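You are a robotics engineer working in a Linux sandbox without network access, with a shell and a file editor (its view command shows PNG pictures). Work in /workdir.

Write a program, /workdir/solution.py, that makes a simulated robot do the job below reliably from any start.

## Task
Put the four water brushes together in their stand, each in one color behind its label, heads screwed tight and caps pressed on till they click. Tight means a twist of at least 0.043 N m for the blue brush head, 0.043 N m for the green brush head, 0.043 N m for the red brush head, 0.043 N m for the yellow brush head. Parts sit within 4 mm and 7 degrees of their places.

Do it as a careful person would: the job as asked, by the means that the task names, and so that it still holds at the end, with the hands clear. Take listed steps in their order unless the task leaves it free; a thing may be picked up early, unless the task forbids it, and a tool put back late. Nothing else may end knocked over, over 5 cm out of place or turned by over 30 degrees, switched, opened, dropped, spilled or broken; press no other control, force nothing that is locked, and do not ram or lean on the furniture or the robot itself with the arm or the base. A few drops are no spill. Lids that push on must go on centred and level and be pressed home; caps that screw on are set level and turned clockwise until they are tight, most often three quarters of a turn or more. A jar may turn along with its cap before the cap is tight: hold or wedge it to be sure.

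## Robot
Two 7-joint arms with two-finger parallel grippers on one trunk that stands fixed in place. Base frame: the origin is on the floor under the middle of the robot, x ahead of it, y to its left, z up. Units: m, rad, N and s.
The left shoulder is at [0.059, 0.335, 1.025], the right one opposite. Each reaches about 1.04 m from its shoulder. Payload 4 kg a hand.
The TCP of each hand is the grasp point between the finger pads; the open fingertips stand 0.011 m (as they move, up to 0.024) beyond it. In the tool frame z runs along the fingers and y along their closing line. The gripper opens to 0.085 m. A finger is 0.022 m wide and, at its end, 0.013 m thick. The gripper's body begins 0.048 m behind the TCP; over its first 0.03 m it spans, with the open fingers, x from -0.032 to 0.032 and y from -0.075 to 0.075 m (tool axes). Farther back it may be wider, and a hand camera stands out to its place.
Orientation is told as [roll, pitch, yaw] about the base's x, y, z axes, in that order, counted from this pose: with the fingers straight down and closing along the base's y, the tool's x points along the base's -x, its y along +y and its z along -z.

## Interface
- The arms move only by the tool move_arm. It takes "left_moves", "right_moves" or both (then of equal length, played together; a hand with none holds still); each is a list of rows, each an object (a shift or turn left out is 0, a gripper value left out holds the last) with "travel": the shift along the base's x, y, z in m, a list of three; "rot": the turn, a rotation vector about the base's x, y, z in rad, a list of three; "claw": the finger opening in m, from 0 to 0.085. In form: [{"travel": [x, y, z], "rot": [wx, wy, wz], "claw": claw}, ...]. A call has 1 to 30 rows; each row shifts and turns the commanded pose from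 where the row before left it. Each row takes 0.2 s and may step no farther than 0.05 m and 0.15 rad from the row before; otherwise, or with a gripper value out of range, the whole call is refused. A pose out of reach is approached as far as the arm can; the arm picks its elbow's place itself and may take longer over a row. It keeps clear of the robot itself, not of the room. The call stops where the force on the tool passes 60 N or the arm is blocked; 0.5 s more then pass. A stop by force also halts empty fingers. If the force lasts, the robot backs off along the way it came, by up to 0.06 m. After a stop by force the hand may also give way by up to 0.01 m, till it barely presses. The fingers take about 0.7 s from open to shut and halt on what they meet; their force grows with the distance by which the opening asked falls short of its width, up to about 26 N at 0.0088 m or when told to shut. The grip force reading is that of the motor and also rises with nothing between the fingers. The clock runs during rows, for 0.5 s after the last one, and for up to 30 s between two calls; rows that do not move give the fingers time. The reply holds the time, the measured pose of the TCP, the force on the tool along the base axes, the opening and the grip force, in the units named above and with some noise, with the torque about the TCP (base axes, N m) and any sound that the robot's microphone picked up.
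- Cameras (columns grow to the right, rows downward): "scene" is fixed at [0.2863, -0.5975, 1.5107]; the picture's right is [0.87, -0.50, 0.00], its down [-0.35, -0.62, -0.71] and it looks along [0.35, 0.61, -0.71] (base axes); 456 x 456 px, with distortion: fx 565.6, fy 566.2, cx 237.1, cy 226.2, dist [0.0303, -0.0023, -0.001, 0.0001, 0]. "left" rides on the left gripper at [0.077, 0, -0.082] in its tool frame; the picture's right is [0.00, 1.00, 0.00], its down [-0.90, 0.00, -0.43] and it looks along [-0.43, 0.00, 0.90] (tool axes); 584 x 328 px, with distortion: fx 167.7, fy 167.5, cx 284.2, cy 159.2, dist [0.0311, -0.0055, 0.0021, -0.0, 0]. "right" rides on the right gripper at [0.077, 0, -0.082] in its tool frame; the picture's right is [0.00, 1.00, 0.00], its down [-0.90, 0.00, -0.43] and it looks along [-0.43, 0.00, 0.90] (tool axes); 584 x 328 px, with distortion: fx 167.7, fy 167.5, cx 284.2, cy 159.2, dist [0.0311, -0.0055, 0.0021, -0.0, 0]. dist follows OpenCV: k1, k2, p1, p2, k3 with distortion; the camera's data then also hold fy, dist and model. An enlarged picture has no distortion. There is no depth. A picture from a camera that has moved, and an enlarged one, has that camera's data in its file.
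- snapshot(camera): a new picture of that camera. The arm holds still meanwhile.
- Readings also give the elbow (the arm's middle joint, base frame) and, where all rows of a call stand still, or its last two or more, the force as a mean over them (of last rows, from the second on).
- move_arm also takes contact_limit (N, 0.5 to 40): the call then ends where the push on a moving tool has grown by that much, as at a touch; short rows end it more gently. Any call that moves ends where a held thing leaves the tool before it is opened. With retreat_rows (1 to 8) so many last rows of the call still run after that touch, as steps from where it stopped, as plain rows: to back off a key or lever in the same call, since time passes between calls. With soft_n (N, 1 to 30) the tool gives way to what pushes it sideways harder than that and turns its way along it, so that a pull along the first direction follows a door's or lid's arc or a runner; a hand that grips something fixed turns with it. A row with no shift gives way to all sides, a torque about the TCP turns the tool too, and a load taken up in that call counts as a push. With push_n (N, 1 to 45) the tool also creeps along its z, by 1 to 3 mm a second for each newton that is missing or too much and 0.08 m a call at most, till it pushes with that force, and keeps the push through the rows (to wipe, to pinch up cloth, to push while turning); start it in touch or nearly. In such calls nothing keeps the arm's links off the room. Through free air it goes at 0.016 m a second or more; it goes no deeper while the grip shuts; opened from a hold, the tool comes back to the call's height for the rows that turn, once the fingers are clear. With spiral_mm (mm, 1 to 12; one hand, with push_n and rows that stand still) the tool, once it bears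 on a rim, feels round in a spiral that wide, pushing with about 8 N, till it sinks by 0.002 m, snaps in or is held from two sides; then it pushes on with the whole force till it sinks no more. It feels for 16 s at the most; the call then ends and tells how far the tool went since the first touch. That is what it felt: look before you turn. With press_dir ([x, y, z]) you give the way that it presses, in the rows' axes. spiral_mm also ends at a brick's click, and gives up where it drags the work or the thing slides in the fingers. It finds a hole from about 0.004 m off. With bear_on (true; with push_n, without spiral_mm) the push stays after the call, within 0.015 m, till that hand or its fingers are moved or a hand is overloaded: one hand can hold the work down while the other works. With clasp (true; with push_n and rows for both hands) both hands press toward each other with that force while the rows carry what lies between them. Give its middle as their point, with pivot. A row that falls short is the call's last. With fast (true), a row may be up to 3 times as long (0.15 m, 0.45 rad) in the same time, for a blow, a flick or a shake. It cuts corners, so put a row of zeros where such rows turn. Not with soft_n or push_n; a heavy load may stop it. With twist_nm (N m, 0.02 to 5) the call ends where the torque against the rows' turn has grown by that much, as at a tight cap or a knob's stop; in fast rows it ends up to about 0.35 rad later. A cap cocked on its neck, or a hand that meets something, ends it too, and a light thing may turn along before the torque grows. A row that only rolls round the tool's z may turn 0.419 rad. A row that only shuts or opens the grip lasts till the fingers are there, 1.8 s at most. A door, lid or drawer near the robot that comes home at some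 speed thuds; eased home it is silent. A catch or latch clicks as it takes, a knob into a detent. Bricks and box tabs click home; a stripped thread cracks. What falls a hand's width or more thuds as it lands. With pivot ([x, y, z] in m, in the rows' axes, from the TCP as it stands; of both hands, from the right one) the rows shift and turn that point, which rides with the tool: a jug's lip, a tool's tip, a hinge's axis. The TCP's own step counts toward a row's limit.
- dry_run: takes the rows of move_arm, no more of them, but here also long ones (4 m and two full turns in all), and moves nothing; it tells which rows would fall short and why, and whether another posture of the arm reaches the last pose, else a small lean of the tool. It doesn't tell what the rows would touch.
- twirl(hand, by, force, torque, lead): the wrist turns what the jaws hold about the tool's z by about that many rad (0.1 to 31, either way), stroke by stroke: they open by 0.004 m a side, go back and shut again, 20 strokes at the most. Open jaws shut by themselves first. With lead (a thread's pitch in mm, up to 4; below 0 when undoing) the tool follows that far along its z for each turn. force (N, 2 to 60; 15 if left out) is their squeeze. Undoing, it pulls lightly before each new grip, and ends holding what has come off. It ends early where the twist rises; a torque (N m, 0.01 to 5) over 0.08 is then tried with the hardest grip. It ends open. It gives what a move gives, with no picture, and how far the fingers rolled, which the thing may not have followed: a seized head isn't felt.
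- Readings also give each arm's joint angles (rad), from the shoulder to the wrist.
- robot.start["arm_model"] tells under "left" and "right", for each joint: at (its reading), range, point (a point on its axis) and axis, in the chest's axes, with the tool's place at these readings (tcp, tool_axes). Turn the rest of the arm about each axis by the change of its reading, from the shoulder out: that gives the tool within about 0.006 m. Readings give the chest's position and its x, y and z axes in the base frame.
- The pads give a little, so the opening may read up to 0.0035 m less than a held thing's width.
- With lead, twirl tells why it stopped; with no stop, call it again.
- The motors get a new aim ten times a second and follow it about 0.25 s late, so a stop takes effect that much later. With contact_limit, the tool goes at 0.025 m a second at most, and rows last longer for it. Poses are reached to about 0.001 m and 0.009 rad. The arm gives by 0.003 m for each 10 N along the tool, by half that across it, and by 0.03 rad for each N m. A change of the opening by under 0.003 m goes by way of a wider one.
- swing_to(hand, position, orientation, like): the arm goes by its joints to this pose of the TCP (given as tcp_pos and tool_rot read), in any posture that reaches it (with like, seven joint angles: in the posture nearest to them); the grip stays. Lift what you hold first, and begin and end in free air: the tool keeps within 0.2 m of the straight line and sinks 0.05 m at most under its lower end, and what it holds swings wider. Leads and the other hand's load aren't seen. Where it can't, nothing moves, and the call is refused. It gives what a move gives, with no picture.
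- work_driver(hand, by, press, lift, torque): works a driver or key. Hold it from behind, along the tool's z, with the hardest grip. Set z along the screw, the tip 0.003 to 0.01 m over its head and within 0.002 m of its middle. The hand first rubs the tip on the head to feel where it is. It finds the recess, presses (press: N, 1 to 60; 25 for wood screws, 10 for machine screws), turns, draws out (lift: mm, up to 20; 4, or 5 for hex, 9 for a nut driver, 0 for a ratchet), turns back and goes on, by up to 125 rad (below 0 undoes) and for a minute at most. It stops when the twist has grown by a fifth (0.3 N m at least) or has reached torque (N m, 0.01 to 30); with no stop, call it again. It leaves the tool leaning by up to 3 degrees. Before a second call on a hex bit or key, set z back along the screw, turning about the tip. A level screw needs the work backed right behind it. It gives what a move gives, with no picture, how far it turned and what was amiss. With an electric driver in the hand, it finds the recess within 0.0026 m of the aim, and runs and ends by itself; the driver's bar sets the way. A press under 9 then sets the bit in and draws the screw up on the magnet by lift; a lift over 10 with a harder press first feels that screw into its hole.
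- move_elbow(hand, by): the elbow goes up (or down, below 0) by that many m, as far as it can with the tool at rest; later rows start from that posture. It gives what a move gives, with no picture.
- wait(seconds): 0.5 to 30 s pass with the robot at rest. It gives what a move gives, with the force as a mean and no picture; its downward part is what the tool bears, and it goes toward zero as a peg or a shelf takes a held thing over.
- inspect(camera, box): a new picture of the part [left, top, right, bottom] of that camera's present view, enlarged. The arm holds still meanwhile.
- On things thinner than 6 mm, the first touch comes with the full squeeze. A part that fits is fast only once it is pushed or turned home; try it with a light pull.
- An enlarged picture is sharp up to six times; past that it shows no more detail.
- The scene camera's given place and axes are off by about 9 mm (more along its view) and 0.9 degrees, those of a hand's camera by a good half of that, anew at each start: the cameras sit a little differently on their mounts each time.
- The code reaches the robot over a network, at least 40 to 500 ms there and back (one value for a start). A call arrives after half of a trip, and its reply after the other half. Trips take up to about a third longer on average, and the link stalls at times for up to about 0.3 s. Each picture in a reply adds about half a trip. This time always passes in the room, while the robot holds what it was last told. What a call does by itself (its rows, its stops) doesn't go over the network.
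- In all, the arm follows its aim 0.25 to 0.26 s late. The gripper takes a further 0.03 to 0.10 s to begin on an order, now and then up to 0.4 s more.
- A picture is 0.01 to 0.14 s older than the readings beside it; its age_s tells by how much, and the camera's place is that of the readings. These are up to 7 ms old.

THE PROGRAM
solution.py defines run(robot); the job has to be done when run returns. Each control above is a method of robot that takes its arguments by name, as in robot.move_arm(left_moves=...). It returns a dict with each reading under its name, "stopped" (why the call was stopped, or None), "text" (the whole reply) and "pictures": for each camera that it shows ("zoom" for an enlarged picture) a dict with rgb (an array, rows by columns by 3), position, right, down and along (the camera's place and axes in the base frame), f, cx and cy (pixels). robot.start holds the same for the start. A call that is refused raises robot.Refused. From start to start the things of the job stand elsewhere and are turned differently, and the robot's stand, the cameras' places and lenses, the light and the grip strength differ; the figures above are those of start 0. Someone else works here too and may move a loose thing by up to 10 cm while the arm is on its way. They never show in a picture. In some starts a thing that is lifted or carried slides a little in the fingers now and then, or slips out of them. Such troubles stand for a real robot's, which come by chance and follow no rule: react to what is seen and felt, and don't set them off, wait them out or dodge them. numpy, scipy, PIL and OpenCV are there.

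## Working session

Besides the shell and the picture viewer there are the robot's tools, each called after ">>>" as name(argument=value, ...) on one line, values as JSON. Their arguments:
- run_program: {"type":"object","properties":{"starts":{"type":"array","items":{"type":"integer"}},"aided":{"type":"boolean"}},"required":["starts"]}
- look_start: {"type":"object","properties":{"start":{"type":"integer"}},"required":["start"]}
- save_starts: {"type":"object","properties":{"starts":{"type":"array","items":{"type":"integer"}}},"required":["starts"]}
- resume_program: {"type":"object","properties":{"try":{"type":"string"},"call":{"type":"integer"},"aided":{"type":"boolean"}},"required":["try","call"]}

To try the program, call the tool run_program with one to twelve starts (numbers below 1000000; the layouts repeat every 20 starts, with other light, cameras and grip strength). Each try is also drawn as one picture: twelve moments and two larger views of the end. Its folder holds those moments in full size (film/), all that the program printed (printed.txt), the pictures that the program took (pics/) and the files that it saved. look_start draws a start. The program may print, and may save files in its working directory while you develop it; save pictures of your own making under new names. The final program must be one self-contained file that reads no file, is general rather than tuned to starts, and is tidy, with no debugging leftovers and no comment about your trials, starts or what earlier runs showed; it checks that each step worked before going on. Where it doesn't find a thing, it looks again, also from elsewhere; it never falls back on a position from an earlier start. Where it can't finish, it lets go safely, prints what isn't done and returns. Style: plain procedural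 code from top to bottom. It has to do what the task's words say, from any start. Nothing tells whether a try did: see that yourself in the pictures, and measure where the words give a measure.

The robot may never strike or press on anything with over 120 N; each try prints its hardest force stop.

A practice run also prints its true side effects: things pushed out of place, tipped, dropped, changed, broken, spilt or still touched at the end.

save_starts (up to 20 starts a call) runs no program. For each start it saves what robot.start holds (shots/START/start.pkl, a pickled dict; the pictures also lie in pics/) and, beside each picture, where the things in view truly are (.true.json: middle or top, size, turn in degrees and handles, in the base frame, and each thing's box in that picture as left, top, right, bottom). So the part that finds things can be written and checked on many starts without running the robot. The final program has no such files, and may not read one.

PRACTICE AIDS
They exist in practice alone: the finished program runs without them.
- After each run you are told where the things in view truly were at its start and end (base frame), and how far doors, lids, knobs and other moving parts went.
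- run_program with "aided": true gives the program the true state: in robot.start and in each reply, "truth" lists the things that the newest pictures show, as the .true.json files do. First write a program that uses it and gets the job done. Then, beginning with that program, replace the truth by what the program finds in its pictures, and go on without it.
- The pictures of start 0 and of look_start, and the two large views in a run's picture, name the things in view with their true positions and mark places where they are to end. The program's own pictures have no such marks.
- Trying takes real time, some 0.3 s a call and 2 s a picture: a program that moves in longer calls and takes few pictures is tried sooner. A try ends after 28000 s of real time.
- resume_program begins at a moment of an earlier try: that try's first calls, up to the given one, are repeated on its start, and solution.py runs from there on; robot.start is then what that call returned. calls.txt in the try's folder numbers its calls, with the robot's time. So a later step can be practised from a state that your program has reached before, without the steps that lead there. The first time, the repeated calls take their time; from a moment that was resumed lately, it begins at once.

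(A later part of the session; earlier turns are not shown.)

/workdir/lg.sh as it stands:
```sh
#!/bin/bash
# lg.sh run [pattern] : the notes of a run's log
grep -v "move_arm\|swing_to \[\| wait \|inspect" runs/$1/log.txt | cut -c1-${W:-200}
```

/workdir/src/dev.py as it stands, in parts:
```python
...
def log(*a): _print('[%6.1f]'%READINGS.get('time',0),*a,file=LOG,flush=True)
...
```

>>> run_program(starts=[4,5,0,11,7,1], aided=true)

```text
start 4: the program ran to its end; ended at 1287 s after 669 calls; force stops 0; side effects: brushes cap red is still touched; picture: runs/015_start4/film.png
truly, at the start (base frame, m): water brush stand middle [0.567, 0.012, 0.781], turned -86.0 degrees; blue brush barrel middle [0.605, 0.251, 0.782], turned 0.0 degrees; green brush barrel middle [0.497, 0.251, 0.782], turned 0.0 degrees; red brush barrel middle [0.659, 0.361, 0.782], turned 0.0 degrees; yellow brush barrel middle [0.551, 0.361, 0.782], turned 0.0 degrees; blue brush head middle [0.528, -0.27, 0.792], turned -90.0 degrees; blue brush cap middle [0.63, -0.384, 0.789], turned -57.0 degrees; green brush head middle [0.528, -0.39, 0.793], turned -90.0 degrees; green brush cap middle [0.629, -0.258, 0.789], turned -44.0 degrees; red brush head middle [0.528, -0.21, 0.795], turned -90.0 degrees; red brush cap middle [0.618, -0.33, 0.789], turned -90.0 degrees; yellow brush head middle [0.515, -0.334, 0.794], turned 29.0 degrees; yellow brush cap middle [0.618, -0.21, 0.789], turned -90.0 degrees; brush head board middle [0.578, -0.3, 0.771], turned -90.0 degrees; brush barrel board middle [0.578, 0.3, 0.768], turned -90.0 degrees; water brush leaflet middle [0.822, 0.0, 0.895], turned -90.0 degrees
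truly, at the end (base frame, m): water brush stand middle [0.567, 0.012, 0.781], turned -86.0 degrees; blue brush barrel middle [0.569, 0.102, 0.817], turned 91.0 degrees; green brush barrel middle [0.573, 0.042, 0.817], turned 90.0 degrees; red brush barrel middle [0.577, -0.018, 0.817], turned 88.0 degrees; yellow brush barrel middle [0.581, -0.077, 0.817], turned 88.0 degrees; blue brush head middle [0.569, 0.102, 0.878], turned 80.0 degrees; blue brush cap middle [0.569, 0.102, 0.897], turned -143.0 degrees; green brush head middle [0.573, 0.042, 0.88], turned 120.0 degrees; green brush cap middle [0.573, 0.042, 0.897], turned -80.0 degrees; red brush head middle [0.577, -0.018, 0.881], turned 38.0 degrees; red brush cap middle [0.577, -0.018, 0.942], turned -165.0 degrees; yellow brush head middle [0.581, -0.077, 0.881], turned -150.0 degrees; yellow brush cap middle [0.617, -0.211, 0.789], turned -90.0 degrees; water brush leaflet middle [0.822, 0.0, 0.895], turned -90.0 degrees; brush head board middle [0.577, -0.301, 0.771], turned -90.0 degrees; brush barrel board middle [0.578, 0.3, 0.768], turned -90.0 degrees
truly, parts that move: watercolour set lid turns from 0 (shut) to 184 (open) degrees: -0 at the start, -0 to -0 on the way, -0 at the end
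[ 392.6] yellow barrel: it does not go home
[1240.1] red cap: it is not to be made out between the fingers
[1264.2] red cap: it is not to be made out between the fingers
[1286.4] red cap: it is not to be made out between the fingers
[1286.4] ABORT too many setbacks

start 5: the program ran to its end; ended at 1723 s after 924 calls; force stops 0; side effects: none; picture: runs/015_start5/film.png
truly, at the start (base frame, m): water brush stand middle [0.691, -0.005, 0.781], turned -79.0 degrees; blue brush barrel middle [0.699, 0.242, 0.782], turned -1.0 degrees; green brush barrel middle [0.591, 0.243, 0.782], turned -1.0 degrees; red brush barrel middle [0.754, 0.351, 0.782], turned -1.0 degrees; yellow brush barrel middle [0.646, 0.352, 0.782], turned -1.0 degrees; blue brush head middle [0.628, -0.27, 0.792], turned -90.0 degrees; blue brush cap middle [0.732, -0.384, 0.789], turned -47.0 degrees; green brush head middle [0.62, -0.382, 0.793], turned 77.0 degrees; green brush cap middle [0.718, -0.27, 0.789], turned -90.0 degrees; red brush head middle [0.64, -0.201, 0.795], turned -123.0 degrees; red brush cap middle [0.718, -0.33, 0.789], turned -90.0 degrees; yellow brush head middle [0.628, -0.33, 0.794], turned -90.0 degrees; yellow brush cap middle [0.718, -0.21, 0.789], turned -90.0 degrees; brush head board middle [0.678, -0.3, 0.771], turned -90.0 degrees; brush barrel board middle [0.672, 0.291, 0.768], turned -91.0 degrees
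truly, at the end (base frame, m): water brush stand middle [0.691, -0.005, 0.781], turned -79.0 degrees; blue brush barrel middle [0.681, 0.084, 0.817], turned 101.0 degrees; green brush barrel middle [0.693, 0.026, 0.817], turned 98.0 degrees; red brush barrel middle [0.705, -0.033, 0.817], turned 96.0 degrees; yellow brush barrel middle [0.717, -0.092, 0.817], turned 98.0 degrees; blue brush head middle [0.681, 0.084, 0.878], turned -128.0 degrees; blue brush cap middle [0.681, 0.084, 0.897], turned 5.0 degrees; green brush head middle [0.693, 0.026, 0.88], turned 33.0 degrees; green brush cap middle [0.693, 0.026, 0.897], turned -129.0 degrees; red brush head middle [0.705, -0.033, 0.881], turned -77.0 degrees; red brush cap middle [0.705, -0.033, 0.897], turned -8.0 degrees; yellow brush head middle [0.717, -0.092, 0.881], turned 128.0 degrees; yellow brush cap middle [0.717, -0.092, 0.897], turned -70.0 degrees; brush barrel board middle [0.672, 0.291, 0.768], turned -91.0 degrees; brush head board middle [0.677, -0.3, 0.771], turned -90.0 degrees
truly, parts that move: watercolour set lid turns from 0 (shut) to 184 (open) degrees: -0 at the start, -0 to -0 on the way, -0 at the end
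[ 183.0] blue barrel: it does not look home
[ 214.7] blue barrel: it does not look home
[ 404.3] red barrel: it does not look home
[1722.9] All four brushes are together.

start 0: the program ran to its end; ended at 1153 s after 578 calls; force stops 0; side effects: none; picture: runs/015_start0/film.png
truly, at the start (base frame, m): water brush stand middle [0.628, 0.061, 0.781], turned 107.0 degrees; blue brush barrel middle [0.649, 0.319, 0.782], turned -3.0 degrees; green brush barrel middle [0.541, 0.324, 0.782], turned -3.0 degrees; red brush barrel middle [0.708, 0.426, 0.782], turned -3.0 degrees; yellow brush barrel middle [0.6, 0.431, 0.782], turned -3.0 degrees; blue brush head middle [0.578, -0.22, 0.792], turned -90.0 degrees; blue brush cap middle [0.663, -0.324, 0.789], turned 8.0 degrees; green brush head middle [0.578, -0.34, 0.793], turned -90.0 degrees; green brush cap middle [0.668, -0.22, 0.789], turned -90.0 degrees; red brush head middle [0.578, -0.16, 0.795], turned -90.0 degrees; red brush cap middle [0.668, -0.28, 0.789], turned -90.0 degrees; yellow brush head middle [0.584, -0.296, 0.794], turned -77.0 degrees; yellow brush cap middle [0.668, -0.16, 0.789], turned -90.0 degrees; brush barrel board middle [0.624, 0.369, 0.768], turned -93.0 degrees; brush head board middle [0.628, -0.25, 0.771], turned -90.0 degrees; water brush leaflet middle [0.872, 0.05, 0.895], turned -90.0 degrees
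truly, at the end (base frame, m): water brush stand middle [0.624, 0.059, 0.781], turned 104.0 degrees; blue brush barrel middle [0.639, -0.03, 0.817], turned 98.0 degrees; green brush barrel middle [0.624, 0.028, 0.817], turned 98.0 degrees; red brush barrel middle [0.609, 0.086, 0.817], turned 98.0 degrees; yellow brush barrel middle [0.594, 0.144, 0.817], turned 99.0 degrees; blue brush head middle [0.639, -0.03, 0.878], turned 158.0 degrees; blue brush cap middle [0.663, -0.324, 0.789], turned 8.0 degrees; green brush head middle [0.624, 0.028, 0.88], turned -51.0 degrees; green brush cap middle [0.668, -0.22, 0.789], turned -90.0 degrees; red brush head middle [0.609, 0.086, 0.881], turned -20.0 degrees; red brush cap middle [0.668, -0.28, 0.789], turned -90.0 degrees; yellow brush head middle [0.594, 0.144, 0.881], turned -97.0 degrees; yellow brush cap middle [0.668, -0.16, 0.789], turned -90.0 degrees; brush head board middle [0.628, -0.25, 0.771], turned -90.0 degrees; water brush leaflet middle [0.872, 0.05, 0.895], turned -90.0 degrees; brush barrel board middle [0.624, 0.369, 0.768], turned -93.0 degrees
truly, parts that move: watercolour set lid turns from 0 (shut) to 184 (open) degrees: -0 at the start, -0 to -0 on the way, -0 at the end
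[1140.2] yellow cap: the left hand finds no way out
[1146.6] yellow cap: the left hand finds no way out
[1152.3] yellow cap: the left hand finds no way out
[1152.3] ABORT too many setbacks

start 11: the program ran to its end; ended at 183 s after 93 calls; force stops 0; side effects: brushes barrel blue is still touched; picture: runs/015_start11/film.png
truly, at the start (base frame, m): water brush stand middle [0.683, -0.002, 0.781], turned -103.0 degrees; blue brush barrel middle [0.688, 0.257, 0.782], turned 0.0 degrees; green brush barrel middle [0.58, 0.257, 0.782], turned 0.0 degrees; red brush barrel middle [0.741, 0.368, 0.782], turned 0.0 degrees; yellow brush barrel middle [0.633, 0.367, 0.782], turned 0.0 degrees; blue brush head middle [0.628, -0.27, 0.792], turned -90.0 degrees; blue brush cap middle [0.718, -0.39, 0.789], turned -90.0 degrees; green brush head middle [0.628, -0.39, 0.793], turned -90.0 degrees; green brush cap middle [0.677, -0.251, 0.775], turned 65.0 degrees; red brush head middle [0.61, -0.212, 0.795], turned -21.0 degrees; red brush cap middle [0.718, -0.33, 0.789], turned -90.0 degrees; yellow brush head middle [0.628, -0.33, 0.794], turned -90.0 degrees; yellow brush cap middle [0.715, -0.229, 0.789], turned -73.0 degrees; brush barrel board middle [0.661, 0.306, 0.768], turned -90.0 degrees; brush head board middle [0.678, -0.3, 0.771], turned -90.0 degrees
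truly, at the end (base frame, m): water brush stand middle [0.683, -0.002, 0.781], turned -103.0 degrees; blue brush barrel middle [0.858, 0.283, 1.083], turned -86.0 degrees; green brush barrel middle [0.58, 0.257, 0.782], turned 0.0 degrees; red brush barrel middle [0.741, 0.368, 0.782], turned 0.0 degrees; yellow brush barrel middle [0.633, 0.367, 0.782], turned 0.0 degrees; blue brush head middle [0.628, -0.27, 0.792], turned -90.0 degrees; blue brush cap middle [0.718, -0.39, 0.789], turned -90.0 degrees; green brush head middle [0.628, -0.39, 0.793], turned -90.0 degrees; green brush cap middle [0.677, -0.251, 0.775], turned 65.0 degrees; red brush head middle [0.61, -0.212, 0.795], turned -21.0 degrees; red brush cap middle [0.718, -0.33, 0.789], turned -90.0 degrees; yellow brush head middle [0.628, -0.33, 0.794], turned -90.0 degrees; yellow brush cap middle [0.715, -0.229, 0.789], turned -73.0 degrees; water brush leaflet middle [0.922, 0.0, 0.895], turned -90.0 degrees; brush head board middle [0.678, -0.3, 0.771], turned -90.0 degrees; brush barrel board middle [0.661, 0.306, 0.768], turned -90.0 degrees
truly, parts that move: watercolour set lid turns from 0 (shut) to 184 (open) degrees: -0 at the start, -0 to -0 on the way, -0 at the end
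[ 131.9] blue barrel: it left the fingers
[ 133.1] blue barrel: stopped (left hand): the held thing left the tool; the commanded pose is now the measured one
[ 183.0] blue barrel: the left hand finds no way to the stand
[ 183.0] ABORT too many setbacks

start 7: the program ran to its end; ended at 1427 s after 747 calls; force stops 0; side effects: none; picture: runs/015_start7/film.png
truly, at the start (base frame, m): water brush stand middle [0.466, -0.039, 0.781], turned -94.0 degrees; blue brush barrel middle [0.487, 0.198, 0.782], turned 1.0 degrees; green brush barrel middle [0.379, 0.196, 0.782], turned 1.0 degrees; red brush barrel middle [0.539, 0.309, 0.782], turned 1.0 degrees; yellow brush barrel middle [0.431, 0.307, 0.782], turned 1.0 degrees; blue brush head middle [0.429, -0.332, 0.792], turned -93.0 degrees; blue brush cap middle [0.514, -0.456, 0.789], turned -93.0 degrees; green brush head middle [0.424, -0.452, 0.793], turned -93.0 degrees; green brush cap middle [0.519, -0.336, 0.789], turned -93.0 degrees; red brush head middle [0.437, -0.262, 0.795], turned 91.0 degrees; red brush cap middle [0.516, -0.396, 0.789], turned -93.0 degrees; yellow brush head middle [0.427, -0.392, 0.794], turned -93.0 degrees; yellow brush cap middle [0.522, -0.276, 0.789], turned -93.0 degrees; brush head board middle [0.478, -0.365, 0.771], turned -93.0 degrees; brush barrel board middle [0.459, 0.246, 0.768], turned -89.0 degrees; water brush leaflet middle [0.722, -0.05, 0.895], turned -90.0 degrees
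truly, at the end (base frame, m): water brush stand middle [0.466, -0.039, 0.781], turned -94.0 degrees; blue brush barrel middle [0.479, 0.051, 0.817], turned 80.0 degrees; green brush barrel middle [0.476, -0.009, 0.817], turned 80.0 degrees; red brush barrel middle [0.472, -0.069, 0.817], turned 82.0 degrees; yellow brush barrel middle [0.468, -0.129, 0.817], turned 82.0 degrees; blue brush head middle [0.479, 0.051, 0.878], turned 49.0 degrees; blue brush cap middle [0.479, 0.051, 0.897], turned 93.0 degrees; green brush head middle [0.476, -0.009, 0.88], turned 156.0 degrees; green brush cap middle [0.476, -0.009, 0.897], turned -136.0 degrees; red brush head middle [0.472, -0.069, 0.881], turned 172.0 degrees; red brush cap middle [0.472, -0.069, 0.897], turned -175.0 degrees; yellow brush head middle [0.468, -0.129, 0.881], turned 135.0 degrees; yellow brush cap middle [0.468, -0.129, 0.897], turned 53.0 degrees; brush head board middle [0.477, -0.365, 0.771], turned -93.0 degrees; brush barrel board middle [0.459, 0.246, 0.768], turned -89.0 degrees; watercolour set lid middle [0.735, -0.425, 0.779], turned to -0.0 degrees (shut 0.0, open 184.0)
truly, parts that move: watercolour set lid turns from 0 (shut) to 184 (open) degrees: -0 at the start, -0 to -0 on the way, -0 at the end
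[ 456.6] yellow barrel: it does not go home
[1426.8] All four brushes are together.

start 1: the program ran to its end; ended at 1422 s after 761 calls; force stops 0; side effects: none; picture: runs/015_start1/film.png
truly, at the start (base frame, m): water brush stand middle [0.625, -0.061, 0.781], turned -95.0 degrees; blue brush barrel middle [0.603, 0.182, 0.782], turned -3.0 degrees; green brush barrel middle [0.495, 0.187, 0.782], turned -3.0 degrees; red brush barrel middle [0.662, 0.289, 0.782], turned -3.0 degrees; yellow brush barrel middle [0.554, 0.294, 0.782], turned -3.0 degrees; blue brush head middle [0.514, -0.341, 0.792], turned 70.0 degrees; blue brush cap middle [0.594, -0.455, 0.789], turned -18.0 degrees; green brush head middle [0.522, -0.452, 0.793], turned -90.0 degrees; green brush cap middle [0.612, -0.333, 0.789], turned -90.0 degrees; red brush head middle [0.523, -0.272, 0.795], turned -90.0 degrees; red brush cap middle [0.612, -0.393, 0.789], turned -90.0 degrees; yellow brush head middle [0.522, -0.392, 0.794], turned -90.0 degrees; yellow brush cap middle [0.613, -0.273, 0.789], turned -90.0 degrees; brush barrel board middle [0.578, 0.232, 0.768], turned -93.0 degrees; brush head board middle [0.572, -0.362, 0.771], turned -90.0 degrees; water brush leaflet middle [0.822, -0.05, 0.895], turned -90.0 degrees
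truly, at the end (base frame, m): water brush stand middle [0.625, -0.061, 0.781], turned -95.0 degrees; blue brush barrel middle [0.64, 0.028, 0.817], turned 80.0 degrees; green brush barrel middle [0.635, -0.032, 0.817], turned 80.0 degrees; red brush barrel middle [0.63, -0.092, 0.817], turned 80.0 degrees; yellow brush barrel middle [0.625, -0.152, 0.817], turned 83.0 degrees; blue brush head middle [0.64, 0.028, 0.878], turned 120.0 degrees; blue brush cap middle [0.64, 0.028, 0.897], turned 46.0 degrees; green brush head middle [0.635, -0.032, 0.88], turned 152.0 degrees; green brush cap middle [0.635, -0.032, 0.897], turned 86.0 degrees; red brush head middle [0.63, -0.092, 0.881], turned 59.0 degrees; red brush cap middle [0.63, -0.092, 0.897], turned -165.0 degrees; yellow brush head middle [0.625, -0.152, 0.881], turned 152.0 degrees; yellow brush cap middle [0.625, -0.152, 0.897], turned 66.0 degrees; brush head board middle [0.572, -0.362, 0.771], turned -90.0 degrees; water brush leaflet middle [0.822, -0.05, 0.895], turned -90.0 degrees; brush barrel board middle [0.578, 0.232, 0.768], turned -93.0 degrees
truly, parts that move: watercolour set lid turns from 0 (shut) to 184 (open) degrees: -0 at the start, -0 to -0 on the way, -0 at the end
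[ 246.1] green barrel: it does not look home
[ 338.3] red barrel: it does not look home
[ 499.8] blue head: it is not to be seen
[ 542.6] blue head: stopped (right hand): the arm was blocked (forearm on something outside); the commanded pose is now the measured one
[1415.7] The left hand stays where it is: the left hand finds no way out
[1421.6] All four brushes are together.
```

```bash
cd /workdir; grep -h "calibrate" runs/015_*/log.txt | grep "#" | cut -c1-170; echo; W=210 ./lg.sh 015_start11 | tail -n 24; tail -n 22 runs/015_start11/log.txt | cut -c1-250
```

```text
[  42.6]    # calibrate (1.7s) ('left', [7.3, 0.6, 11.8, 2.8, -3.2, 0.5, -4.2], [627.8, 60.8, 802.1], 106.92, ['blue', 'green', 'red', 'yellow'])
[  87.6]    # calibrate (1.7s) ('right', [-1.3, -1.2, 1.2, 2.3, -2.1, 11.6, 3.1], [627.6, 60.8, 802.1], 106.99, ['blue', 'green', 'red', 'yellow'])
[  43.3]    # calibrate (1.7s) ('left', [-4.3, 6.8, -0.2, -3.7, -3.0, 4.8, 8.3], [625.1, -62.0, 801.7], -94.76, ['blue', 'green', 'red', 'yellow'])
[  85.7]    # calibrate (1.7s) ('right', [-1.7, 1.8, -9.0, 9.1, -0.3, 5.4, 5.6], [625.1, -62.0, 802.0], -94.81, ['blue', 'green', 'red', 'yellow'])
[  40.9]    # calibrate (1.8s) ('left', [3.5, -1.0, -11.0, -8.3, 3.2, -3.3, 6.3], [683.6, -1.9, 801.9], -103.48, ['blue', 'green', 'red', 'yellow'])
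[  81.2]    # calibrate (1.6s) ('right', [1.1, -4.8, -3.9, -0.5, -5.3, 3.9, -2.5], [683.7, -2.0, 802.1], -103.53, ['blue', 'green', 'red', 'yellow'])
[  49.8]    # calibrate (1.8s) ('left', [-1.0, 2.6, -5.2, 7.5, -1.4, 3.7, -0.8], [568.0, 11.5, 802.2], -86.41, ['blue', 'green', 'red', 'yellow'])
[  99.2]    # calibrate (1.9s) ('right', [3.3, 2.4, -1.2, 1.8, 0.4, 4.2, -2.1], [567.9, 11.7, 802.1], -86.06, ['blue', 'green', 'red', 'yellow'])
[  43.2]    # calibrate (1.7s) ('left', [1.7, -0.2, 3.7, -3.5, -9.1, 4.1, -3.9], [691.1, -5.5, 802.0], -78.69, ['blue', 'green', 'red', 'yellow'])
[  86.8]    # calibrate (1.6s) ('right', [-2.0, 4.4, 6.6, 8.3, 2.0, 3.5, 2.9], [691.1, -5.4, 802.2], -78.69, ['blue', 'green', 'red', 'yellow'])
[  63.9]    # calibrate (1.8s) ('left', [-3.8, 1.5, -1.6, 8.9, 2.0, 9.2, 13.5], [466.1, -39.6, 801.4], -93.8, ['blue', 'green', 'red', 'yellow'])
[ 121.5]    # calibrate (2.1s) ('right', [-0.4, 6.1, 2.1, -0.3, 4.4, 1.2, 0.8], [466.0, -39.5, 802.2], -93.77, ['blue', 'green', 'red', 'yellow'])

[ 131.9] >> blue barrel: it left the fingers
[ 131.9] === MOUNT barrel blue 1
[ 133.1] >> blue barrel: stopped (left hand): the held thing left the tool; the commanded pose is now the measured one
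[ 133.1] === MOUNT barrel blue 2
[ 142.1]    VIEW v017_check_stack_left skew [-1.7, -0.1, -0.5]
[ 142.1]    # fit_stand (0.2s) (True, [0.9], [683.7, -2.2, 802.1], -103.58, [0.683, -0.002, 0.781], -103.0)
[ 142.1]    # locate (0.1s) ('cap', 'blue', 1, 'rel', [0.0, 0.0, 0.0], 'lean', [0.0, 0.0], 'score 0.00')
[ 142.1]    # locate (0.1s) ('head', 'blue', 1, 'rel', [0.0, 0.0, 0.0], 'lean', [0.0, 0.0], 'score 0.00')
[ 142.1]    # locate (0.2s) ('barrel', 'blue', 1, 'rel', [0.0, 0.0, 0.0], 'lean', [0.0, 0.0], 'score 0.00')
[ 148.5]    VIEW v018_survey_left skew [-1.2, -0.3, -0.2]
[ 148.5]    # spot_parts (1.5s) 
        barrel red mid [748.4, 369.8, 774.1] axis [0.0, -1.0, 0.0] floor 8.0 score 0.87 true ([0.741, 0.368, 0.782], [0.776, 0.789], 90, 0.0)
        barrel green mid [580.3, 256.0, 782.1] axis [0.01, -1.0, 0.0] floor 8.0 score 0.91 true ([0.58, 0.257, 0.782], [0.776, 0.789], 90, 0.0)
        barrel blue mid [695.5, 257.1, 774.1] axis [0.0, -1.0, 0.0] floor 8.0 score 0.71 true ([0.691, 0.26, 0.782], [0.776, 0.789], 90, 0.0)
[ 153.9]    VIEW v019_find_part_left skew [-1.8, -0.5, -0.2]
[ 153.9]    # spot_parts (0.6s) 
        barrel blue mid [691.2, 259.5, 782.1] axis [0.01, -1.0, 0.0] floor 8.0 score 0.93 true ([0.691, 0.26, 0.782], [0.776, 0.789], 90, 0.0)
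[ 153.9]    # choose_grip (0.0s) ('left', [691.3, 244.1, 794.6], -89, 'tilt', -35, 'peg', 0.0, 'room', 49.2)
[ 166.1]    VIEW v020_fetch_left skew [-1.5, -0.8, -0.4]
[ 166.1]    # still_there (0.0s) (True, 'share 0.99', 'agree 0.86', 'fit 0.90', [-0.1, 0.2, 0.0], 'angle 89')
[ 183.0] 93 swing_to RAISED Refused('it found no way there; nothing moved') None [ 26.  35.  -0. 106. 147.  18.  25.]
[ 183.0] >> blue barrel: the left hand finds no way to the stand
[ 183.0] >> ABORT too many setbacks
[ 183.0] cpu 19.966365055
[ 153.9]    # choose_grip (0.0s) ('left', [691.3, 244.1, 794.6], -89, 'tilt', -35, 'peg', 0.0, 'room', 49.2)
[ 156.0] 78 move_arm ['hover_over', 'set_opening'] left 1 {} p [0.697  0.2713 0.8794] yaw -45 tilt 30 F [-1.1, -0.3, 0.1] M [-0.01, 0.03, -0.01] w 0.0329 j [-0.1, 0.7, 0.0, 1.5, -0.7, 0.7, -1.8]  
[ 156.9] 79 move_arm ['hover_over', 'travel'] left 1 {} p [0.6968 0.2713 0.9046] yaw -45 tilt 30 F [0.5, 0.2, -0.6] M [0.0, 0.03, 0.0] w 0.0329 j [-0.1, 0.7, 0.0, 1.5, -0.6, 0.7, -1.8]  
[ 159.6] 80 swing_to ['travel', 'swing'] left 0 {} p [0.6736 0.2279 0.8589] yaw -78 tilt 2 F [-0.2, -0.6, -0.5] M [0.02, -0.01, 0.02] w 0.0329 j [0.1, 0.9, -0.0, 1.1, -0.0, 1.2, -1.9]  
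[ 162.1] 81 swing_to ['travel', 'swing'] left 0 {} p [0.6912 0.2441 0.9037] yaw -89 tilt -35 F [0.0, 0.1, -0.4] M [0.04, -0.02, -0.06] w 0.0329 j [0.4, 1.1, 0.0, 0.6, 0.5, 1.6, -2.0]  
[ 164.9] 82 move_arm ['hover_over', 'travel'] left 3 {'contact_limit': 6} p [0.6894 0.2435 0.8483] yaw -89 tilt -35 F [0.3, 0.4, -0.4] M [0.01, -0.01, 0.02] w 0.0329 j [0.4, 1.2, 0.0, 0.7, 0.5, 1.5, -2.1]  
[ 166.1] 83 wait ['fetch', 'picture'] left 0 {'seconds': 0.5} p [0.6895 0.2435 0.8488] yaw -89 tilt -35 F [0.1, 0.1, -0.7] M [0.01, -0.01, 0.02] w 0.0329 j [0.4, 1.1, 0.0, 0.7, 0.5, 1.5, -2.1]  
[ 166.1] 84 inspect ['fetch', 'picture'] left {'camera': 'left', 'box': [193, 136, 371, 236]} 
[ 166.1]    VIEW v020_fetch_left skew [-1.5, -0.8, -0.4]
[ 166.1]    # still_there (0.0s) (True, 'share 0.99', 'agree 0.86', 'fit 0.90', [-0.1, 0.2, 0.0], 'angle 89')
[ 169.2] 85 move_arm ['fetch', 'close_on'] left 6 {'contact_limit': 4} p [0.6919 0.2443 0.7962] yaw -89 tilt -35 F [0.2, -0.2, 0.4] M [0.03, 0.03, 0.01] w 0.0329 j [0.4, 1.2, 0.1, 0.7, 0.5, 1.5, -2.1]  
[ 170.1] 86 move_arm ['close_on', 'settle'] left 1 {} p [0.6928 0.245  0.7954] yaw -89 tilt -35 F [-0.5, 0.0, 0.0] M [0.01, -0.02, 0.01] w 0.0329 j [0.4, 1.2, 0.1, 0.7, 0.5, 1.5, -2.1]  
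[ 170.9] 87 move_arm ['close_on', 'settle'] left 1 {} p [0.6919 0.2439 0.7942] yaw -90 tilt -35 F [0.5, 0.3, 0.3] M [-0.01, 0.02, -0.03] w 0.0329 j [0.4, 1.2, 0.1, 0.7, 0.5, 1.5, -2.1]  
[ 172.0] 88 move_arm ['close_on', 'set_opening'] left 1 {} p [0.692  0.2443 0.7948] yaw -89 tilt -35 F [-0.7, -0.3, 1.6] M [0.04, 0.0, 0.01] w 0.0179 j [0.4, 1.2, 0.1, 0.7, 0.5, 1.5, -2.1]  
[ 173.4] 89 move_arm ['mount', 'fetch'] left 4 {} p [0.6918 0.2438 0.8245] yaw -89 tilt -35 F [-0.4, 0.1, -0.6] M [-0.02, -0.01, -0.03] w 0.0179 j [0.4, 1.2, 0.1, 0.7, 0.5, 1.5, -2.1]  
[ 174.6] 90 swing_to ['travel', 'swing'] right 0 {} p [ 0.7507 -0.003   0.8942] yaw 60 tilt 60 F [-0.2, 0.0, -0.7] M [0.01, 0.01, 0.03] w 0.0335 j [0.2, 0.9, -0.0, 1.4, -1.6, 0.7, -1.0]  
[ 176.2] 91 move_arm ['aim', 'travel'] left 4 {} p [0.6909 0.2437 0.9458] yaw -89 tilt -35 F [0.0, -0.4, -0.4] M [0.01, 0.01, -0.02] w 0.0179 j [0.4, 1.1, 0.0, 0.5, 0.5, 1.7, -1.9]  
[ 183.0] 92 swing_to ['travel', 'swing'] left 0 {} p [0.8395 0.2759 1.0852] yaw -175 tilt -19 F [0.3, 0.4, 0.1] M [0.02, 0.01, -0.01] w 0.0179 j [0.4, 0.8, 0.0, 1.2, 1.6, 1.0, -0.8]  
[ 183.0] 93 swing_to RAISED Refused('it found no way there; nothing moved') None [ 26.  35.  -0. 106. 147.  18.  25.]
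[ 183.0] >> blue barrel: the left hand finds no way to the stand
[ 183.0] >> ABORT too many setbacks
[ 183.0] cpu 19.966365055
```

```bash
cd /workdir && grep -h "VIEW" runs/015_start5/log.txt | grep left | sed 's/.*skew//' | tr '\n' ' '; echo; grep -h "# aim\|# enter\|# press\|measure_grip\|still_there\|>>\|MOUNT" runs/015_start5/log.txt | cut -c1-190
```

```text
 [-0.8, 0.8, -0.4]  [-1.2, 0.6, -0.5]  [-0.8, 0.7, -0.1]  [-0.7, 0.7, -0.2]  [-0.5, 1.0, -0.2]  [-0.8, 1.5, -0.6]  [-0.7, 1.1, -0.6]  [-0.7, 1.3, -0.6]  [-1.2, 1.0, -0.2]  [-0.9, 0.5, -0.1]  [-1.2, 0.6, -0.5]  [-1.0, 0.6, -0.5]  [-1.2, 0.6, -0.3]  [-1.3, 1.0, -0.5]  [-0.7, 0.4, -0.0]  [-1.2, 0.9, -0.1]  [-1.1, 0.8, -0.1]  [-0.5, 0.4, -0.2]  [-1.4, 0.7, -0.3]  [-0.9, 0.9, -0.3]  [-0.7, 0.5, -0.5]  [-0.9, 0.2, -0.2]  [-0.6, 1.1, -0.6]  [-0.6, 1.2, -0.6]  [-1.3, 1.2, -0.3]  [-1.3, 1.3, -0.3]  [-0.9, 1.5, -0.4]  [-0.9, 1.5, -0.4]  [-1.0, 1.0, -0.9]  [-1.0, 1.0, -0.7]  [-1.3, 1.0, -0.6]  [-1.3, 1.0, -0.6]  [-0.9, 1.5, -0.5]  [-0.9, 1.6, -0.5]  [-1.4, 1.1, -0.7]  [-1.4, 1.1, -0.7]  [-1.2, 0.6, -0.3]  [-1.1, 0.6, -0.3] 
[  94.7] === MOUNT barrel blue 0
[ 131.1]    # still_there (0.0s) (True, 'share 0.95', 'agree 0.48', 'fit 0.95', [-0.6, 0.0, 0.0], 'angle 84')
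[ 163.9]    # measure_grip barrel blue shift [-0.2, 0.2, -0.3] turn 0.4 score 0.89 bottom [680.5, 84.6, 816.4] true ([0.681, 0.084, 0.861], [0.816, 0.906], 0, 101.0)
[ 174.2]    # aim (0.8s) ('mouth', [680.2, 84.6, 802.2], 'bottom-mouth', [-0.1, 0.6, 2.3], 'yaws', 371, 371)
[ 176.4]    # enter (0.0s) [0.9, 0.9, -23.8]
[ 178.6]    # press (0.0s) [0.8, 0.5, 0.8]
[ 183.0] >> blue barrel: it does not look home
[ 183.0] === MOUNT barrel blue 1
[ 210.3]    # press (0.0s) [1.9, -0.4, -0.4]
[ 214.7] >> blue barrel: it does not look home
[ 214.7] === MOUNT barrel blue 2
[ 244.3]    # press (0.0s) [2.1, -1.2, 0.2]
[ 248.7] === MOUNT barrel green 0
[ 282.9]    # still_there (0.0s) (True, 'share 0.96', 'agree 0.76', 'fit 0.91', [0.3, -0.6, 0.0], 'angle 84')
[ 310.6]    # measure_grip barrel green shift [-0.2, 0.0, -0.8] turn -0.1 score 0.85 bottom [692.8, 24.8, 816.9] true ([0.693, 0.025, 0.861], [0.816, 0.906], 0, 101.0)
[ 320.9]    # aim (0.7s) ('mouth', [691.8, 26.0, 802.2], 'bottom-mouth', [0.4, -0.1, 1.1], 'yaws', 371, 371)
[ 323.2]    # enter (0.0s) [0.2, -0.1, -24.7]
[ 325.4]    # press (0.0s) [0.7, -0.4, 1.0]
[ 329.8] === MOUNT barrel red 0
[ 354.8]    # still_there (0.0s) (True, 'share 0.93', 'agree 0.55', 'fit 0.90', [-0.6, 0.5, 0.0], 'angle 36')
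[ 381.8]    # measure_grip barrel red shift [0.4, -0.2, -0.3] turn 0.3 score 0.86 bottom [705.1, -33.4, 815.5] true ([0.705, -0.034, 0.86], [0.815, 0.905], 0, 102.0)
[ 392.0]    # aim (0.7s) ('mouth', [704.0, -33.7, 802.2], 'bottom-mouth', [1.0, -0.7, 3.5], 'yaws', 191, 191)
[ 397.7]    # press (0.0s) [0.4, 0.4, 0.8]
[ 397.7]    # enter (0.0s) [0.4, 0.4, -29.7]
[ 399.9]    # press (0.0s) [0.6, 0.3, 0.7]
[ 404.3] >> red barrel: it does not look home
[ 404.3] === MOUNT barrel red 1
[ 440.0]    # press (0.0s) [1.7, -0.0, -0.1]
[ 444.4] === MOUNT barrel yellow 0
[ 476.3]    # still_there (0.0s) (True, 'share 0.92', 'agree 0.76', 'fit 0.86', [-0.2, 0.6, 0.0], 'angle 36')
[ 503.5]    # measure_grip barrel yellow shift [0.4, 0.0, -0.0] turn -0.5 score 0.92 bottom [716.5, -92.8, 816.4] true ([0.717, -0.093, 0.861], [0.816, 0.906], 0, 101.0)
[ 513.8]    # aim (0.9s) ('mouth', [715.8, -92.4, 802.2], 'bottom-mouth', [-0.8, 0.5, 1.2], 'yaws', 191, 191)
[ 516.0]    # enter (0.0s) [0.6, 0.1, -23.4]
[ 518.2]    # press (0.0s) [0.7, -0.1, 1.2]
[ 522.6] === MOUNT head blue 0
[ 570.3]    # still_there (0.0s) (True, 'share 0.91', 'agree 0.85', 'fit 0.90', [0.1, -0.2, 0.0], 'angle 10')
[ 595.6]    # measure_grip head blue shift [0.9, 0.2, -0.7] turn -0.2 score 0.81 bottom [680.7, 84.0, 876.3] true ([0.681, 0.084, 0.9], [0.876, 0.924], 0, -128.0)
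[ 600.2]    # aim (1.3s) ('mouth', [680.6, 84.0, 862.6], 'bottom-mouth', [-0.0, 0.0, 2.7], 'yaws', 261, 161)
[ 602.0]    # press (0.0s) [0.5, 0.0, 7.2]
[ 602.0]    # enter (0.0s) [0.4, 0.1, -1.8]
[ 743.0] === MOUNT head green 0
[ 776.7]    # still_there (0.0s) (True, 'share 0.80', 'agree 0.55', 'fit 0.74', [-0.6, 0.0, 0.0], 'angle 15')
[ 799.8]    # measure_grip head green shift [0.4, 0.1, 0.2] turn 2.0 score 0.66 bottom [692.8, 25.7, 874.6] true ([0.692, 0.026, 0.9], [0.875, 0.926], 1, 37.0)
[ 804.5]    # aim (2.6s) ('mouth', [692.1, 25.8, 862.1], 'bottom-mouth', [-0.1, 0.1, 1.8], 'yaws', 261, 181)
[ 806.3]    # press (0.0s) [0.1, 1.0, 5.9]
[ 806.3]    # enter (0.0s) [0.3, 0.6, -2.6]
[ 954.0] === MOUNT head red 0
[ 982.2]    # still_there (0.0s) (True, 'share 0.71', 'agree 0.37', 'fit 0.63', [-0.8, -0.7, 0.0], 'angle 19')
[1000.8]    # measure_grip head red shift [-0.6, 0.0, -1.4] turn -1.1 score 0.69 bottom [703.5, -33.6, 876.4] true ([0.703, -0.033, 0.903], [0.876, 0.931], 0, -72.0)
[1009.5]    # aim (1.2s) ('mouth', [704.4, -33.6, 862.1], 'bottom-mouth', [0.3, 0.2, 1.9], 'yaws', 251, 171)
[1011.4]    # press (0.0s) [0.4, -0.2, 6.4]
[1011.4]    # enter (0.0s) [0.3, 0.2, -2.0]
[1175.3] === MOUNT head yellow 0
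[1205.6]    # still_there (0.0s) (True, 'share 0.72', 'agree 0.51', 'fit 0.57', [0.2, 0.4, 0.0], 'angle 20')
[1232.2]    # measure_grip head yellow shift [-0.7, 0.0, 0.1] turn -1.1 score 0.72 bottom [715.6, -93.8, 875.3] true ([0.716, -0.093, 0.902], [0.875, 0.928], 1, 131.0)
[1239.1]    # aim (1.4s) ('mouth', [716.4, -92.9, 861.8], 'bottom-mouth', [0.2, 0.1, 2.3], 'yaws', 261, 171)
[1241.0]    # press (0.0s) [1.4, 0.2, 6.1]
[1241.0]    # enter (0.0s) [0.8, 0.4, -2.0]
[1382.3] === MOUNT cap blue 0
[1410.3]    # still_there (0.0s) (True, 'share 0.95', 'agree 0.79', 'fit 0.82', [-0.1, -0.2, 0.0], 'angle 35')
[1432.8]    # measure_grip cap blue shift [0.6, -0.1, -0.8] turn -0.3 score 0.64 bottom [680.3, 84.3, 922.5] true ([0.68, 0.085, 0.944], [0.923, 0.965], 0, 5.0)
[1444.1]    # aim (2.0s) ('mouth', [681.7, 84.1, 907.9], 'bottom-mouth', [-0.4, -0.1, 1.4], 'yaws', 61, 61)
[1446.5]    # enter (0.0s) [-1.0, -0.6, -25.7]
[1448.7]    # press (0.0s) [1.0, -0.3, -0.1]
[1453.2] === MOUNT cap green 0
[1478.9]    # still_there (0.0s) (True, 'share 0.95', 'agree 0.80', 'fit 0.92', [0.5, 0.0, 0.0], 'angle 35')
[1515.6]    # measure_grip cap green shift [1.4, -0.1, -0.1] turn -0.0 score 0.68 bottom [690.8, 25.5, 921.0] true ([0.691, 0.025, 0.942], [0.921, 0.964], 0, -129.0)
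[1520.3]    # aim (1.6s) ('mouth', [692.5, 25.7, 907.9], 'bottom-mouth', [0.0, -0.3, 1.6], 'yaws', 351, 351)
[1522.8]    # enter (0.0s) [-0.0, -0.2, -26.5]
[1525.0]    # press (0.0s) [-0.1, 0.6, 0.1]
[1529.4] === MOUNT cap red 0
[1550.3]    # still_there (0.0s) (True, 'share 0.92', 'agree 0.58', 'fit 0.90', [-0.2, -0.5, 0.0], 'angle 31')
[1595.9]    # measure_grip cap red shift [1.8, -0.1, 0.3] turn -0.7 score 0.55 bottom [703.9, -34.7, 921.3] true ([0.704, -0.034, 0.943], [0.922, 0.964], 0, -8.0)
[1606.9]    # aim (2.2s) ('mouth', [704.2, -33.0, 908.0], 'bottom-mouth', [0.2, 0.2, 2.5], 'yaws', 51, 51)
[1609.4]    # enter (0.0s) [0.1, 0.3, -25.7]
[1611.6]    # press (0.0s) [-0.1, 0.4, -0.7]
[1616.1] === MOUNT cap yellow 0
[1638.3]    # still_there (0.0s) (True, 'share 0.94', 'agree 0.88', 'fit 0.92', [0.1, 0.3, 0.0], 'angle 31')
[1656.9]    # measure_grip cap yellow shift [0.5, -0.1, 0.1] turn 0.2 score 0.52 bottom [715.2, -92.7, 922.4] true ([0.715, -0.092, 0.944], [0.923, 0.965], 1, -70.0)
[1666.3]    # aim (1.8s) ('mouth', [716.1, -92.1, 907.8], 'bottom-mouth', [0.1, -0.3, 2.0], 'yaws', 61, 61)
[1668.7]    # enter (0.0s) [-0.6, -0.4, -26.7]
[1671.0]    # press (0.0s) [0.1, -0.1, -0.3]
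[1722.9] >> All four brushes are together.
```

```bash
cd /workdir && cat > tl.sh <<'EOF'
#!/bin/bash
# tl.sh run t0 t1
awk -v a=$2 -v b=$3 '{t=$0; if (t ~ /^\[/) {sub(/^\[ */,"",t); T=t+0}; if (T>=a && T<=b) print}' runs/$1/log.txt | sed "s/move_arm //; s/'//g; s/  */ /g" | cut -c1-${W:-230}
EOF
chmod +x tl.sh; ./tl.sh 015_start5 163 184; ./tl.sh 015_start5 381 398 | grep -v "#"
```

```text
[ 163.9] 73 wait [watch_picture, picture] left 0 {seconds: 0.5} p [0.6695 0.0822 0.878 ] yaw 11 tilt 47 F [-0.4, 0.2, 0.0] M [0.01, -0.01, -0.01] w 0.0176 j [0.7, 0.7, 0.0, 1.7, 1.5, 0.6, 1.0] 
[ 163.9] 74 inspect [watch_picture, picture] right {camera: right, box: [269, 46, 456, 151]} 
[ 163.9] VIEW v017_aim_right skew [-0.8, -0.8, -0.1]
[ 163.9] # fit_stand (0.3s) (True, [0.85, 0.9], [690.8, -5.0, 802.2], -78.8, [0.691, -0.005, 0.781], -79.0)
[ 163.9] # measure_grip barrel blue shift [-0.2, 0.2, -0.3] turn 0.4 score 0.89 bottom [680.5, 84.6, 816.4] true ([0.681, 0.084, 0.861], [0.816, 0.906], 0, 101.0)
[ 166.0] 75 [mount, aim] left 2 {contact_limit: 4} p [0.6696 0.0823 0.8655] yaw 11 tilt 47 F [0.1, 0.5, 0.1] M [-0.05, -0.02, -0.01] w 0.0176 j [0.7, 0.8, 0.0, 1.7, 1.5, 0.6, 1.0] 
[ 167.0] 76 [aim, settle] left 1 {} p [0.6688 0.0817 0.8661] yaw 11 tilt 47 F [-0.4, -0.5, -0.2] M [-0.01, -0.02, -0.03] w 0.0176 j [0.7, 0.8, 0.0, 1.7, 1.5, 0.6, 1.0] 
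[ 168.1] 77 [aim, settle] left 1 {} p [0.6689 0.0819 0.8661] yaw 11 tilt 47 F [-0.3, 0.4, -0.5] M [0.01, 0.0, 0.0] w 0.0176 j [0.7, 0.8, 0.0, 1.7, 1.5, 0.6, 1.0] 
[ 169.1] 78 [aim, settle] left 1 {} p [0.6673 0.0822 0.8658] yaw 11 tilt 47 F [-0.3, 0.7, -0.5] M [0.0, -0.03, 0.01] w 0.0176 j [0.7, 0.8, 0.0, 1.7, 1.5, 0.6, 1.0] 
[ 170.1] 79 [aim, settle] left 1 {} p [0.6685 0.0825 0.8662] yaw 11 tilt 47 F [0.8, 0.6, -0.6] M [0.0, 0.05, -0.02] w 0.0176 j [0.7, 0.8, 0.0, 1.7, 1.5, 0.6, 1.0] 
[ 171.1] 80 [aim, settle] left 1 {} p [0.6688 0.0815 0.8646] yaw 11 tilt 47 F [-0.2, -0.1, 0.1] M [0.01, 0.01, -0.03] w 0.0176 j [0.7, 0.8, 0.0, 1.7, 1.5, 0.6, 1.0] 
[ 172.1] 81 [aim, settle] left 1 {} p [0.668 0.081 0.866] yaw 11 tilt 47 F [0.0, 0.6, -0.4] M [-0.02, 0.0, 0.02] w 0.0176 j [0.7, 0.8, 0.0, 1.7, 1.5, 0.6, 1.0] 
[ 173.1] 82 [aim, settle] left 1 {} p [0.6675 0.0822 0.8657] yaw 11 tilt 47 F [-0.7, -0.4, -1.2] M [-0.02, 0.01, -0.01] w 0.0176 j [0.7, 0.8, 0.0, 1.7, 1.5, 0.6, 1.0] 
[ 174.2] 83 [aim, settle] left 1 {} p [0.6686 0.0827 0.866 ] yaw 11 tilt 47 F [0.0, 0.0, -0.1] M [-0.02, -0.01, -0.05] w 0.0176 j [0.7, 0.8, 0.0, 1.7, 1.5, 0.6, 1.0] 
[ 174.2] # aim (0.8s) (mouth, [680.2, 84.6, 802.2], bottom-mouth, [-0.1, 0.6, 2.3], yaws, 371, 371)
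[ 176.4] 84 [mount, enter] left 7 {contact_limit: 4} p [0.6691 0.0828 0.8398] yaw 11 tilt 48 F [0.2, -0.8, 0.4] M [0.0, 0.02, 0.01] w 0.0176 j [0.7, 0.8, 0.1, 1.7, 1.6, 0.6, 0.8] 
[ 176.4] # enter (0.0s) [0.9, 0.9, -23.8]
[ 178.6] 85 [press_home, press] left 7 {push_n: 5} p [0.6688 0.0824 0.8339] yaw 11 tilt 48 F [-1.8, 0.7, 6.1] M [0.03, 0.07, 0.02] w 0.0176 j [0.7, 0.8, 0.1, 1.7, 1.6, 0.6, 0.8] 
[ 178.6] # press (0.0s) [0.8, 0.5, 0.8]
[ 180.2] 86 [let_go, set_opening] left 1 {} p [0.6687 0.0825 0.8339] yaw 11 tilt 48 F [0.9, 0.5, 0.0] M [0.04, 0.01, 0.0] w 0.0332 j [0.7, 0.8, 0.1, 1.7, 1.6, 0.6, 0.8] 
[ 181.7] 87 [mount, let_go] left 3 {} p [0.6686 0.0822 0.8835] yaw 11 tilt 48 F [0.1, 0.2, 0.4] M [0.0, 0.02, -0.01] w 0.0328 j [0.7, 0.7, 0.0, 1.7, 1.5, 0.6, 1.0] 
[ 183.0] 88 wait [watch_picture, picture] left 0 {seconds: 0.5} p [0.6691 0.0821 0.8835] yaw 11 tilt 48 F [-0.4, 0.7, 0.5] M [0.02, 0.01, 0.01] w 0.0328 j [0.7, 0.7, 0.0, 1.7, 1.5, 0.6, 1.0] 
[ 183.0] 89 inspect [watch_picture, picture] right {camera: right, box: [269, 47, 456, 151]} 
[ 183.0] VIEW v018_check_home_right skew [-0.6, -0.8, -0.1]
[ 183.0] # fit_stand (0.1s) (True, [0.92], [690.6, -4.9, 802.2], -78.92, [0.691, -0.005, 0.781], -79.0)
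[ 183.0] # locate (0.2s) (barrel, blue, 1, rel, [-3.0, 0.5, 4.8], lean, [-0.4, 2.5], score 0.83)
[ 183.0] >> blue barrel: it does not look home
[ 183.0] === MOUNT barrel blue 1
[ 381.8] 194 wait [watch_picture, picture] left 0 {seconds: 0.5} p [ 0.6932 -0.0361 0.8754] yaw -169 tilt -55 F [0.1, 0.4, 0.3] M [0.02, -0.01, 0.0] w 0.0182 j [0.9, 0.9, 0.1, 1.4, 1.4, 0.7, -2.1] 
[ 381.8] 195 inspect [watch_picture, picture] right {camera: right, box: [247, 11, 508, 157]} 
[ 381.8] VIEW v033_aim_right skew [-0.8, -1.0, -0.2]
[ 383.8] 196 [mount, aim] left 2 {contact_limit: 4} p [ 0.6904 -0.0354 0.8649] yaw -169 tilt -55 F [-0.3, 0.4, -0.3] M [0.01, 0.0, 0.0] w 0.0182 j [0.9, 1.0, 0.1, 1.4, 1.4, 0.7, -2.1] 
[ 384.8] 197 [aim, settle] left 1 {} p [ 0.6925 -0.0361 0.865 ] yaw -169 tilt -55 F [-0.3, 0.0, -0.6] M [-0.01, 0.0, 0.0] w 0.0182 j [0.9, 1.0, 0.1, 1.4, 1.4, 0.7, -2.1] 
[ 385.8] 198 [aim, settle] left 1 {} p [ 0.6924 -0.0354 0.8649] yaw -169 tilt -55 F [0.0, 0.6, -0.6] M [0.03, 0.0, 0.04] w 0.0182 j [0.9, 1.0, 0.1, 1.4, 1.4, 0.7, -2.1] 
[ 386.9] 199 [aim, settle] left 1 {} p [ 0.6912 -0.0363 0.8633] yaw -169 tilt -55 F [-0.4, -0.6, -0.2] M [0.0, -0.01, -0.02] w 0.0182 j [0.9, 1.0, 0.1, 1.4, 1.4, 0.7, -2.1] 
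[ 387.9] 200 [aim, settle] left 1 {} p [ 0.6922 -0.0358 0.8646] yaw -169 tilt -55 F [0.2, -0.1, -0.9] M [-0.03, 0.02, -0.02] w 0.0182 j [0.9, 1.0, 0.1, 1.4, 1.4, 0.7, -2.1] 
[ 388.9] 201 [aim, settle] left 1 {} p [ 0.6928 -0.0368 0.8646] yaw -169 tilt -55 F [0.0, -0.3, 0.1] M [0.02, -0.01, 0.0] w 0.0182 j [0.9, 1.0, 0.1, 1.4, 1.4, 0.7, -2.1] 
[ 389.9] 202 [aim, settle] left 1 {} p [ 0.6928 -0.0367 0.8644] yaw -169 tilt -55 F [0.0, -0.1, -0.3] M [0.02, -0.04, -0.01] w 0.0182 j [0.9, 1.0, 0.1, 1.4, 1.4, 0.7, -2.1] 
[ 390.9] 203 [aim, settle] left 1 {} p [ 0.6919 -0.0356 0.8653] yaw -169 tilt -55 F [-0.3, 0.0, -0.6] M [0.01, -0.02, -0.02] w 0.0182 j [0.9, 1.0, 0.1, 1.4, 1.4, 0.7, -2.1] 
[ 392.0] 204 [aim, settle] left 1 {} p [ 0.6928 -0.0367 0.8656] yaw -169 tilt -55 F [-0.6, 0.2, -0.5] M [-0.01, -0.01, -0.02] w 0.0182 j [0.9, 1.0, 0.1, 1.4, 1.4, 0.7, -2.1] 
[ 393.5] 205 [mount, enter] left 7 {contact_limit: 4} p [ 0.6928 -0.0357 0.8587] yaw -169 tilt -55 F [0.2, 0.1, 0.0] M [0.02, 0.03, -0.01] w 0.0182 j [0.9, 1.0, 0.1, 1.4, 1.4, 0.7, -2.1] STOP stopped in row 4 (left hand): the forc
[ 397.7] 206 [enter, press] left 2 {push_n: 8, spiral_mm: 3} p [ 0.6917 -0.0358 0.8323] yaw -168 tilt -56 F [0.0, 0.1, 0.3] M [0.04, 0.02, -0.03] w 0.0182 j [0.9, 1.0, 0.1, 1.4, 1.4, 0.7, -2.2] STOP stopped in row 2 (left hand): i
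```

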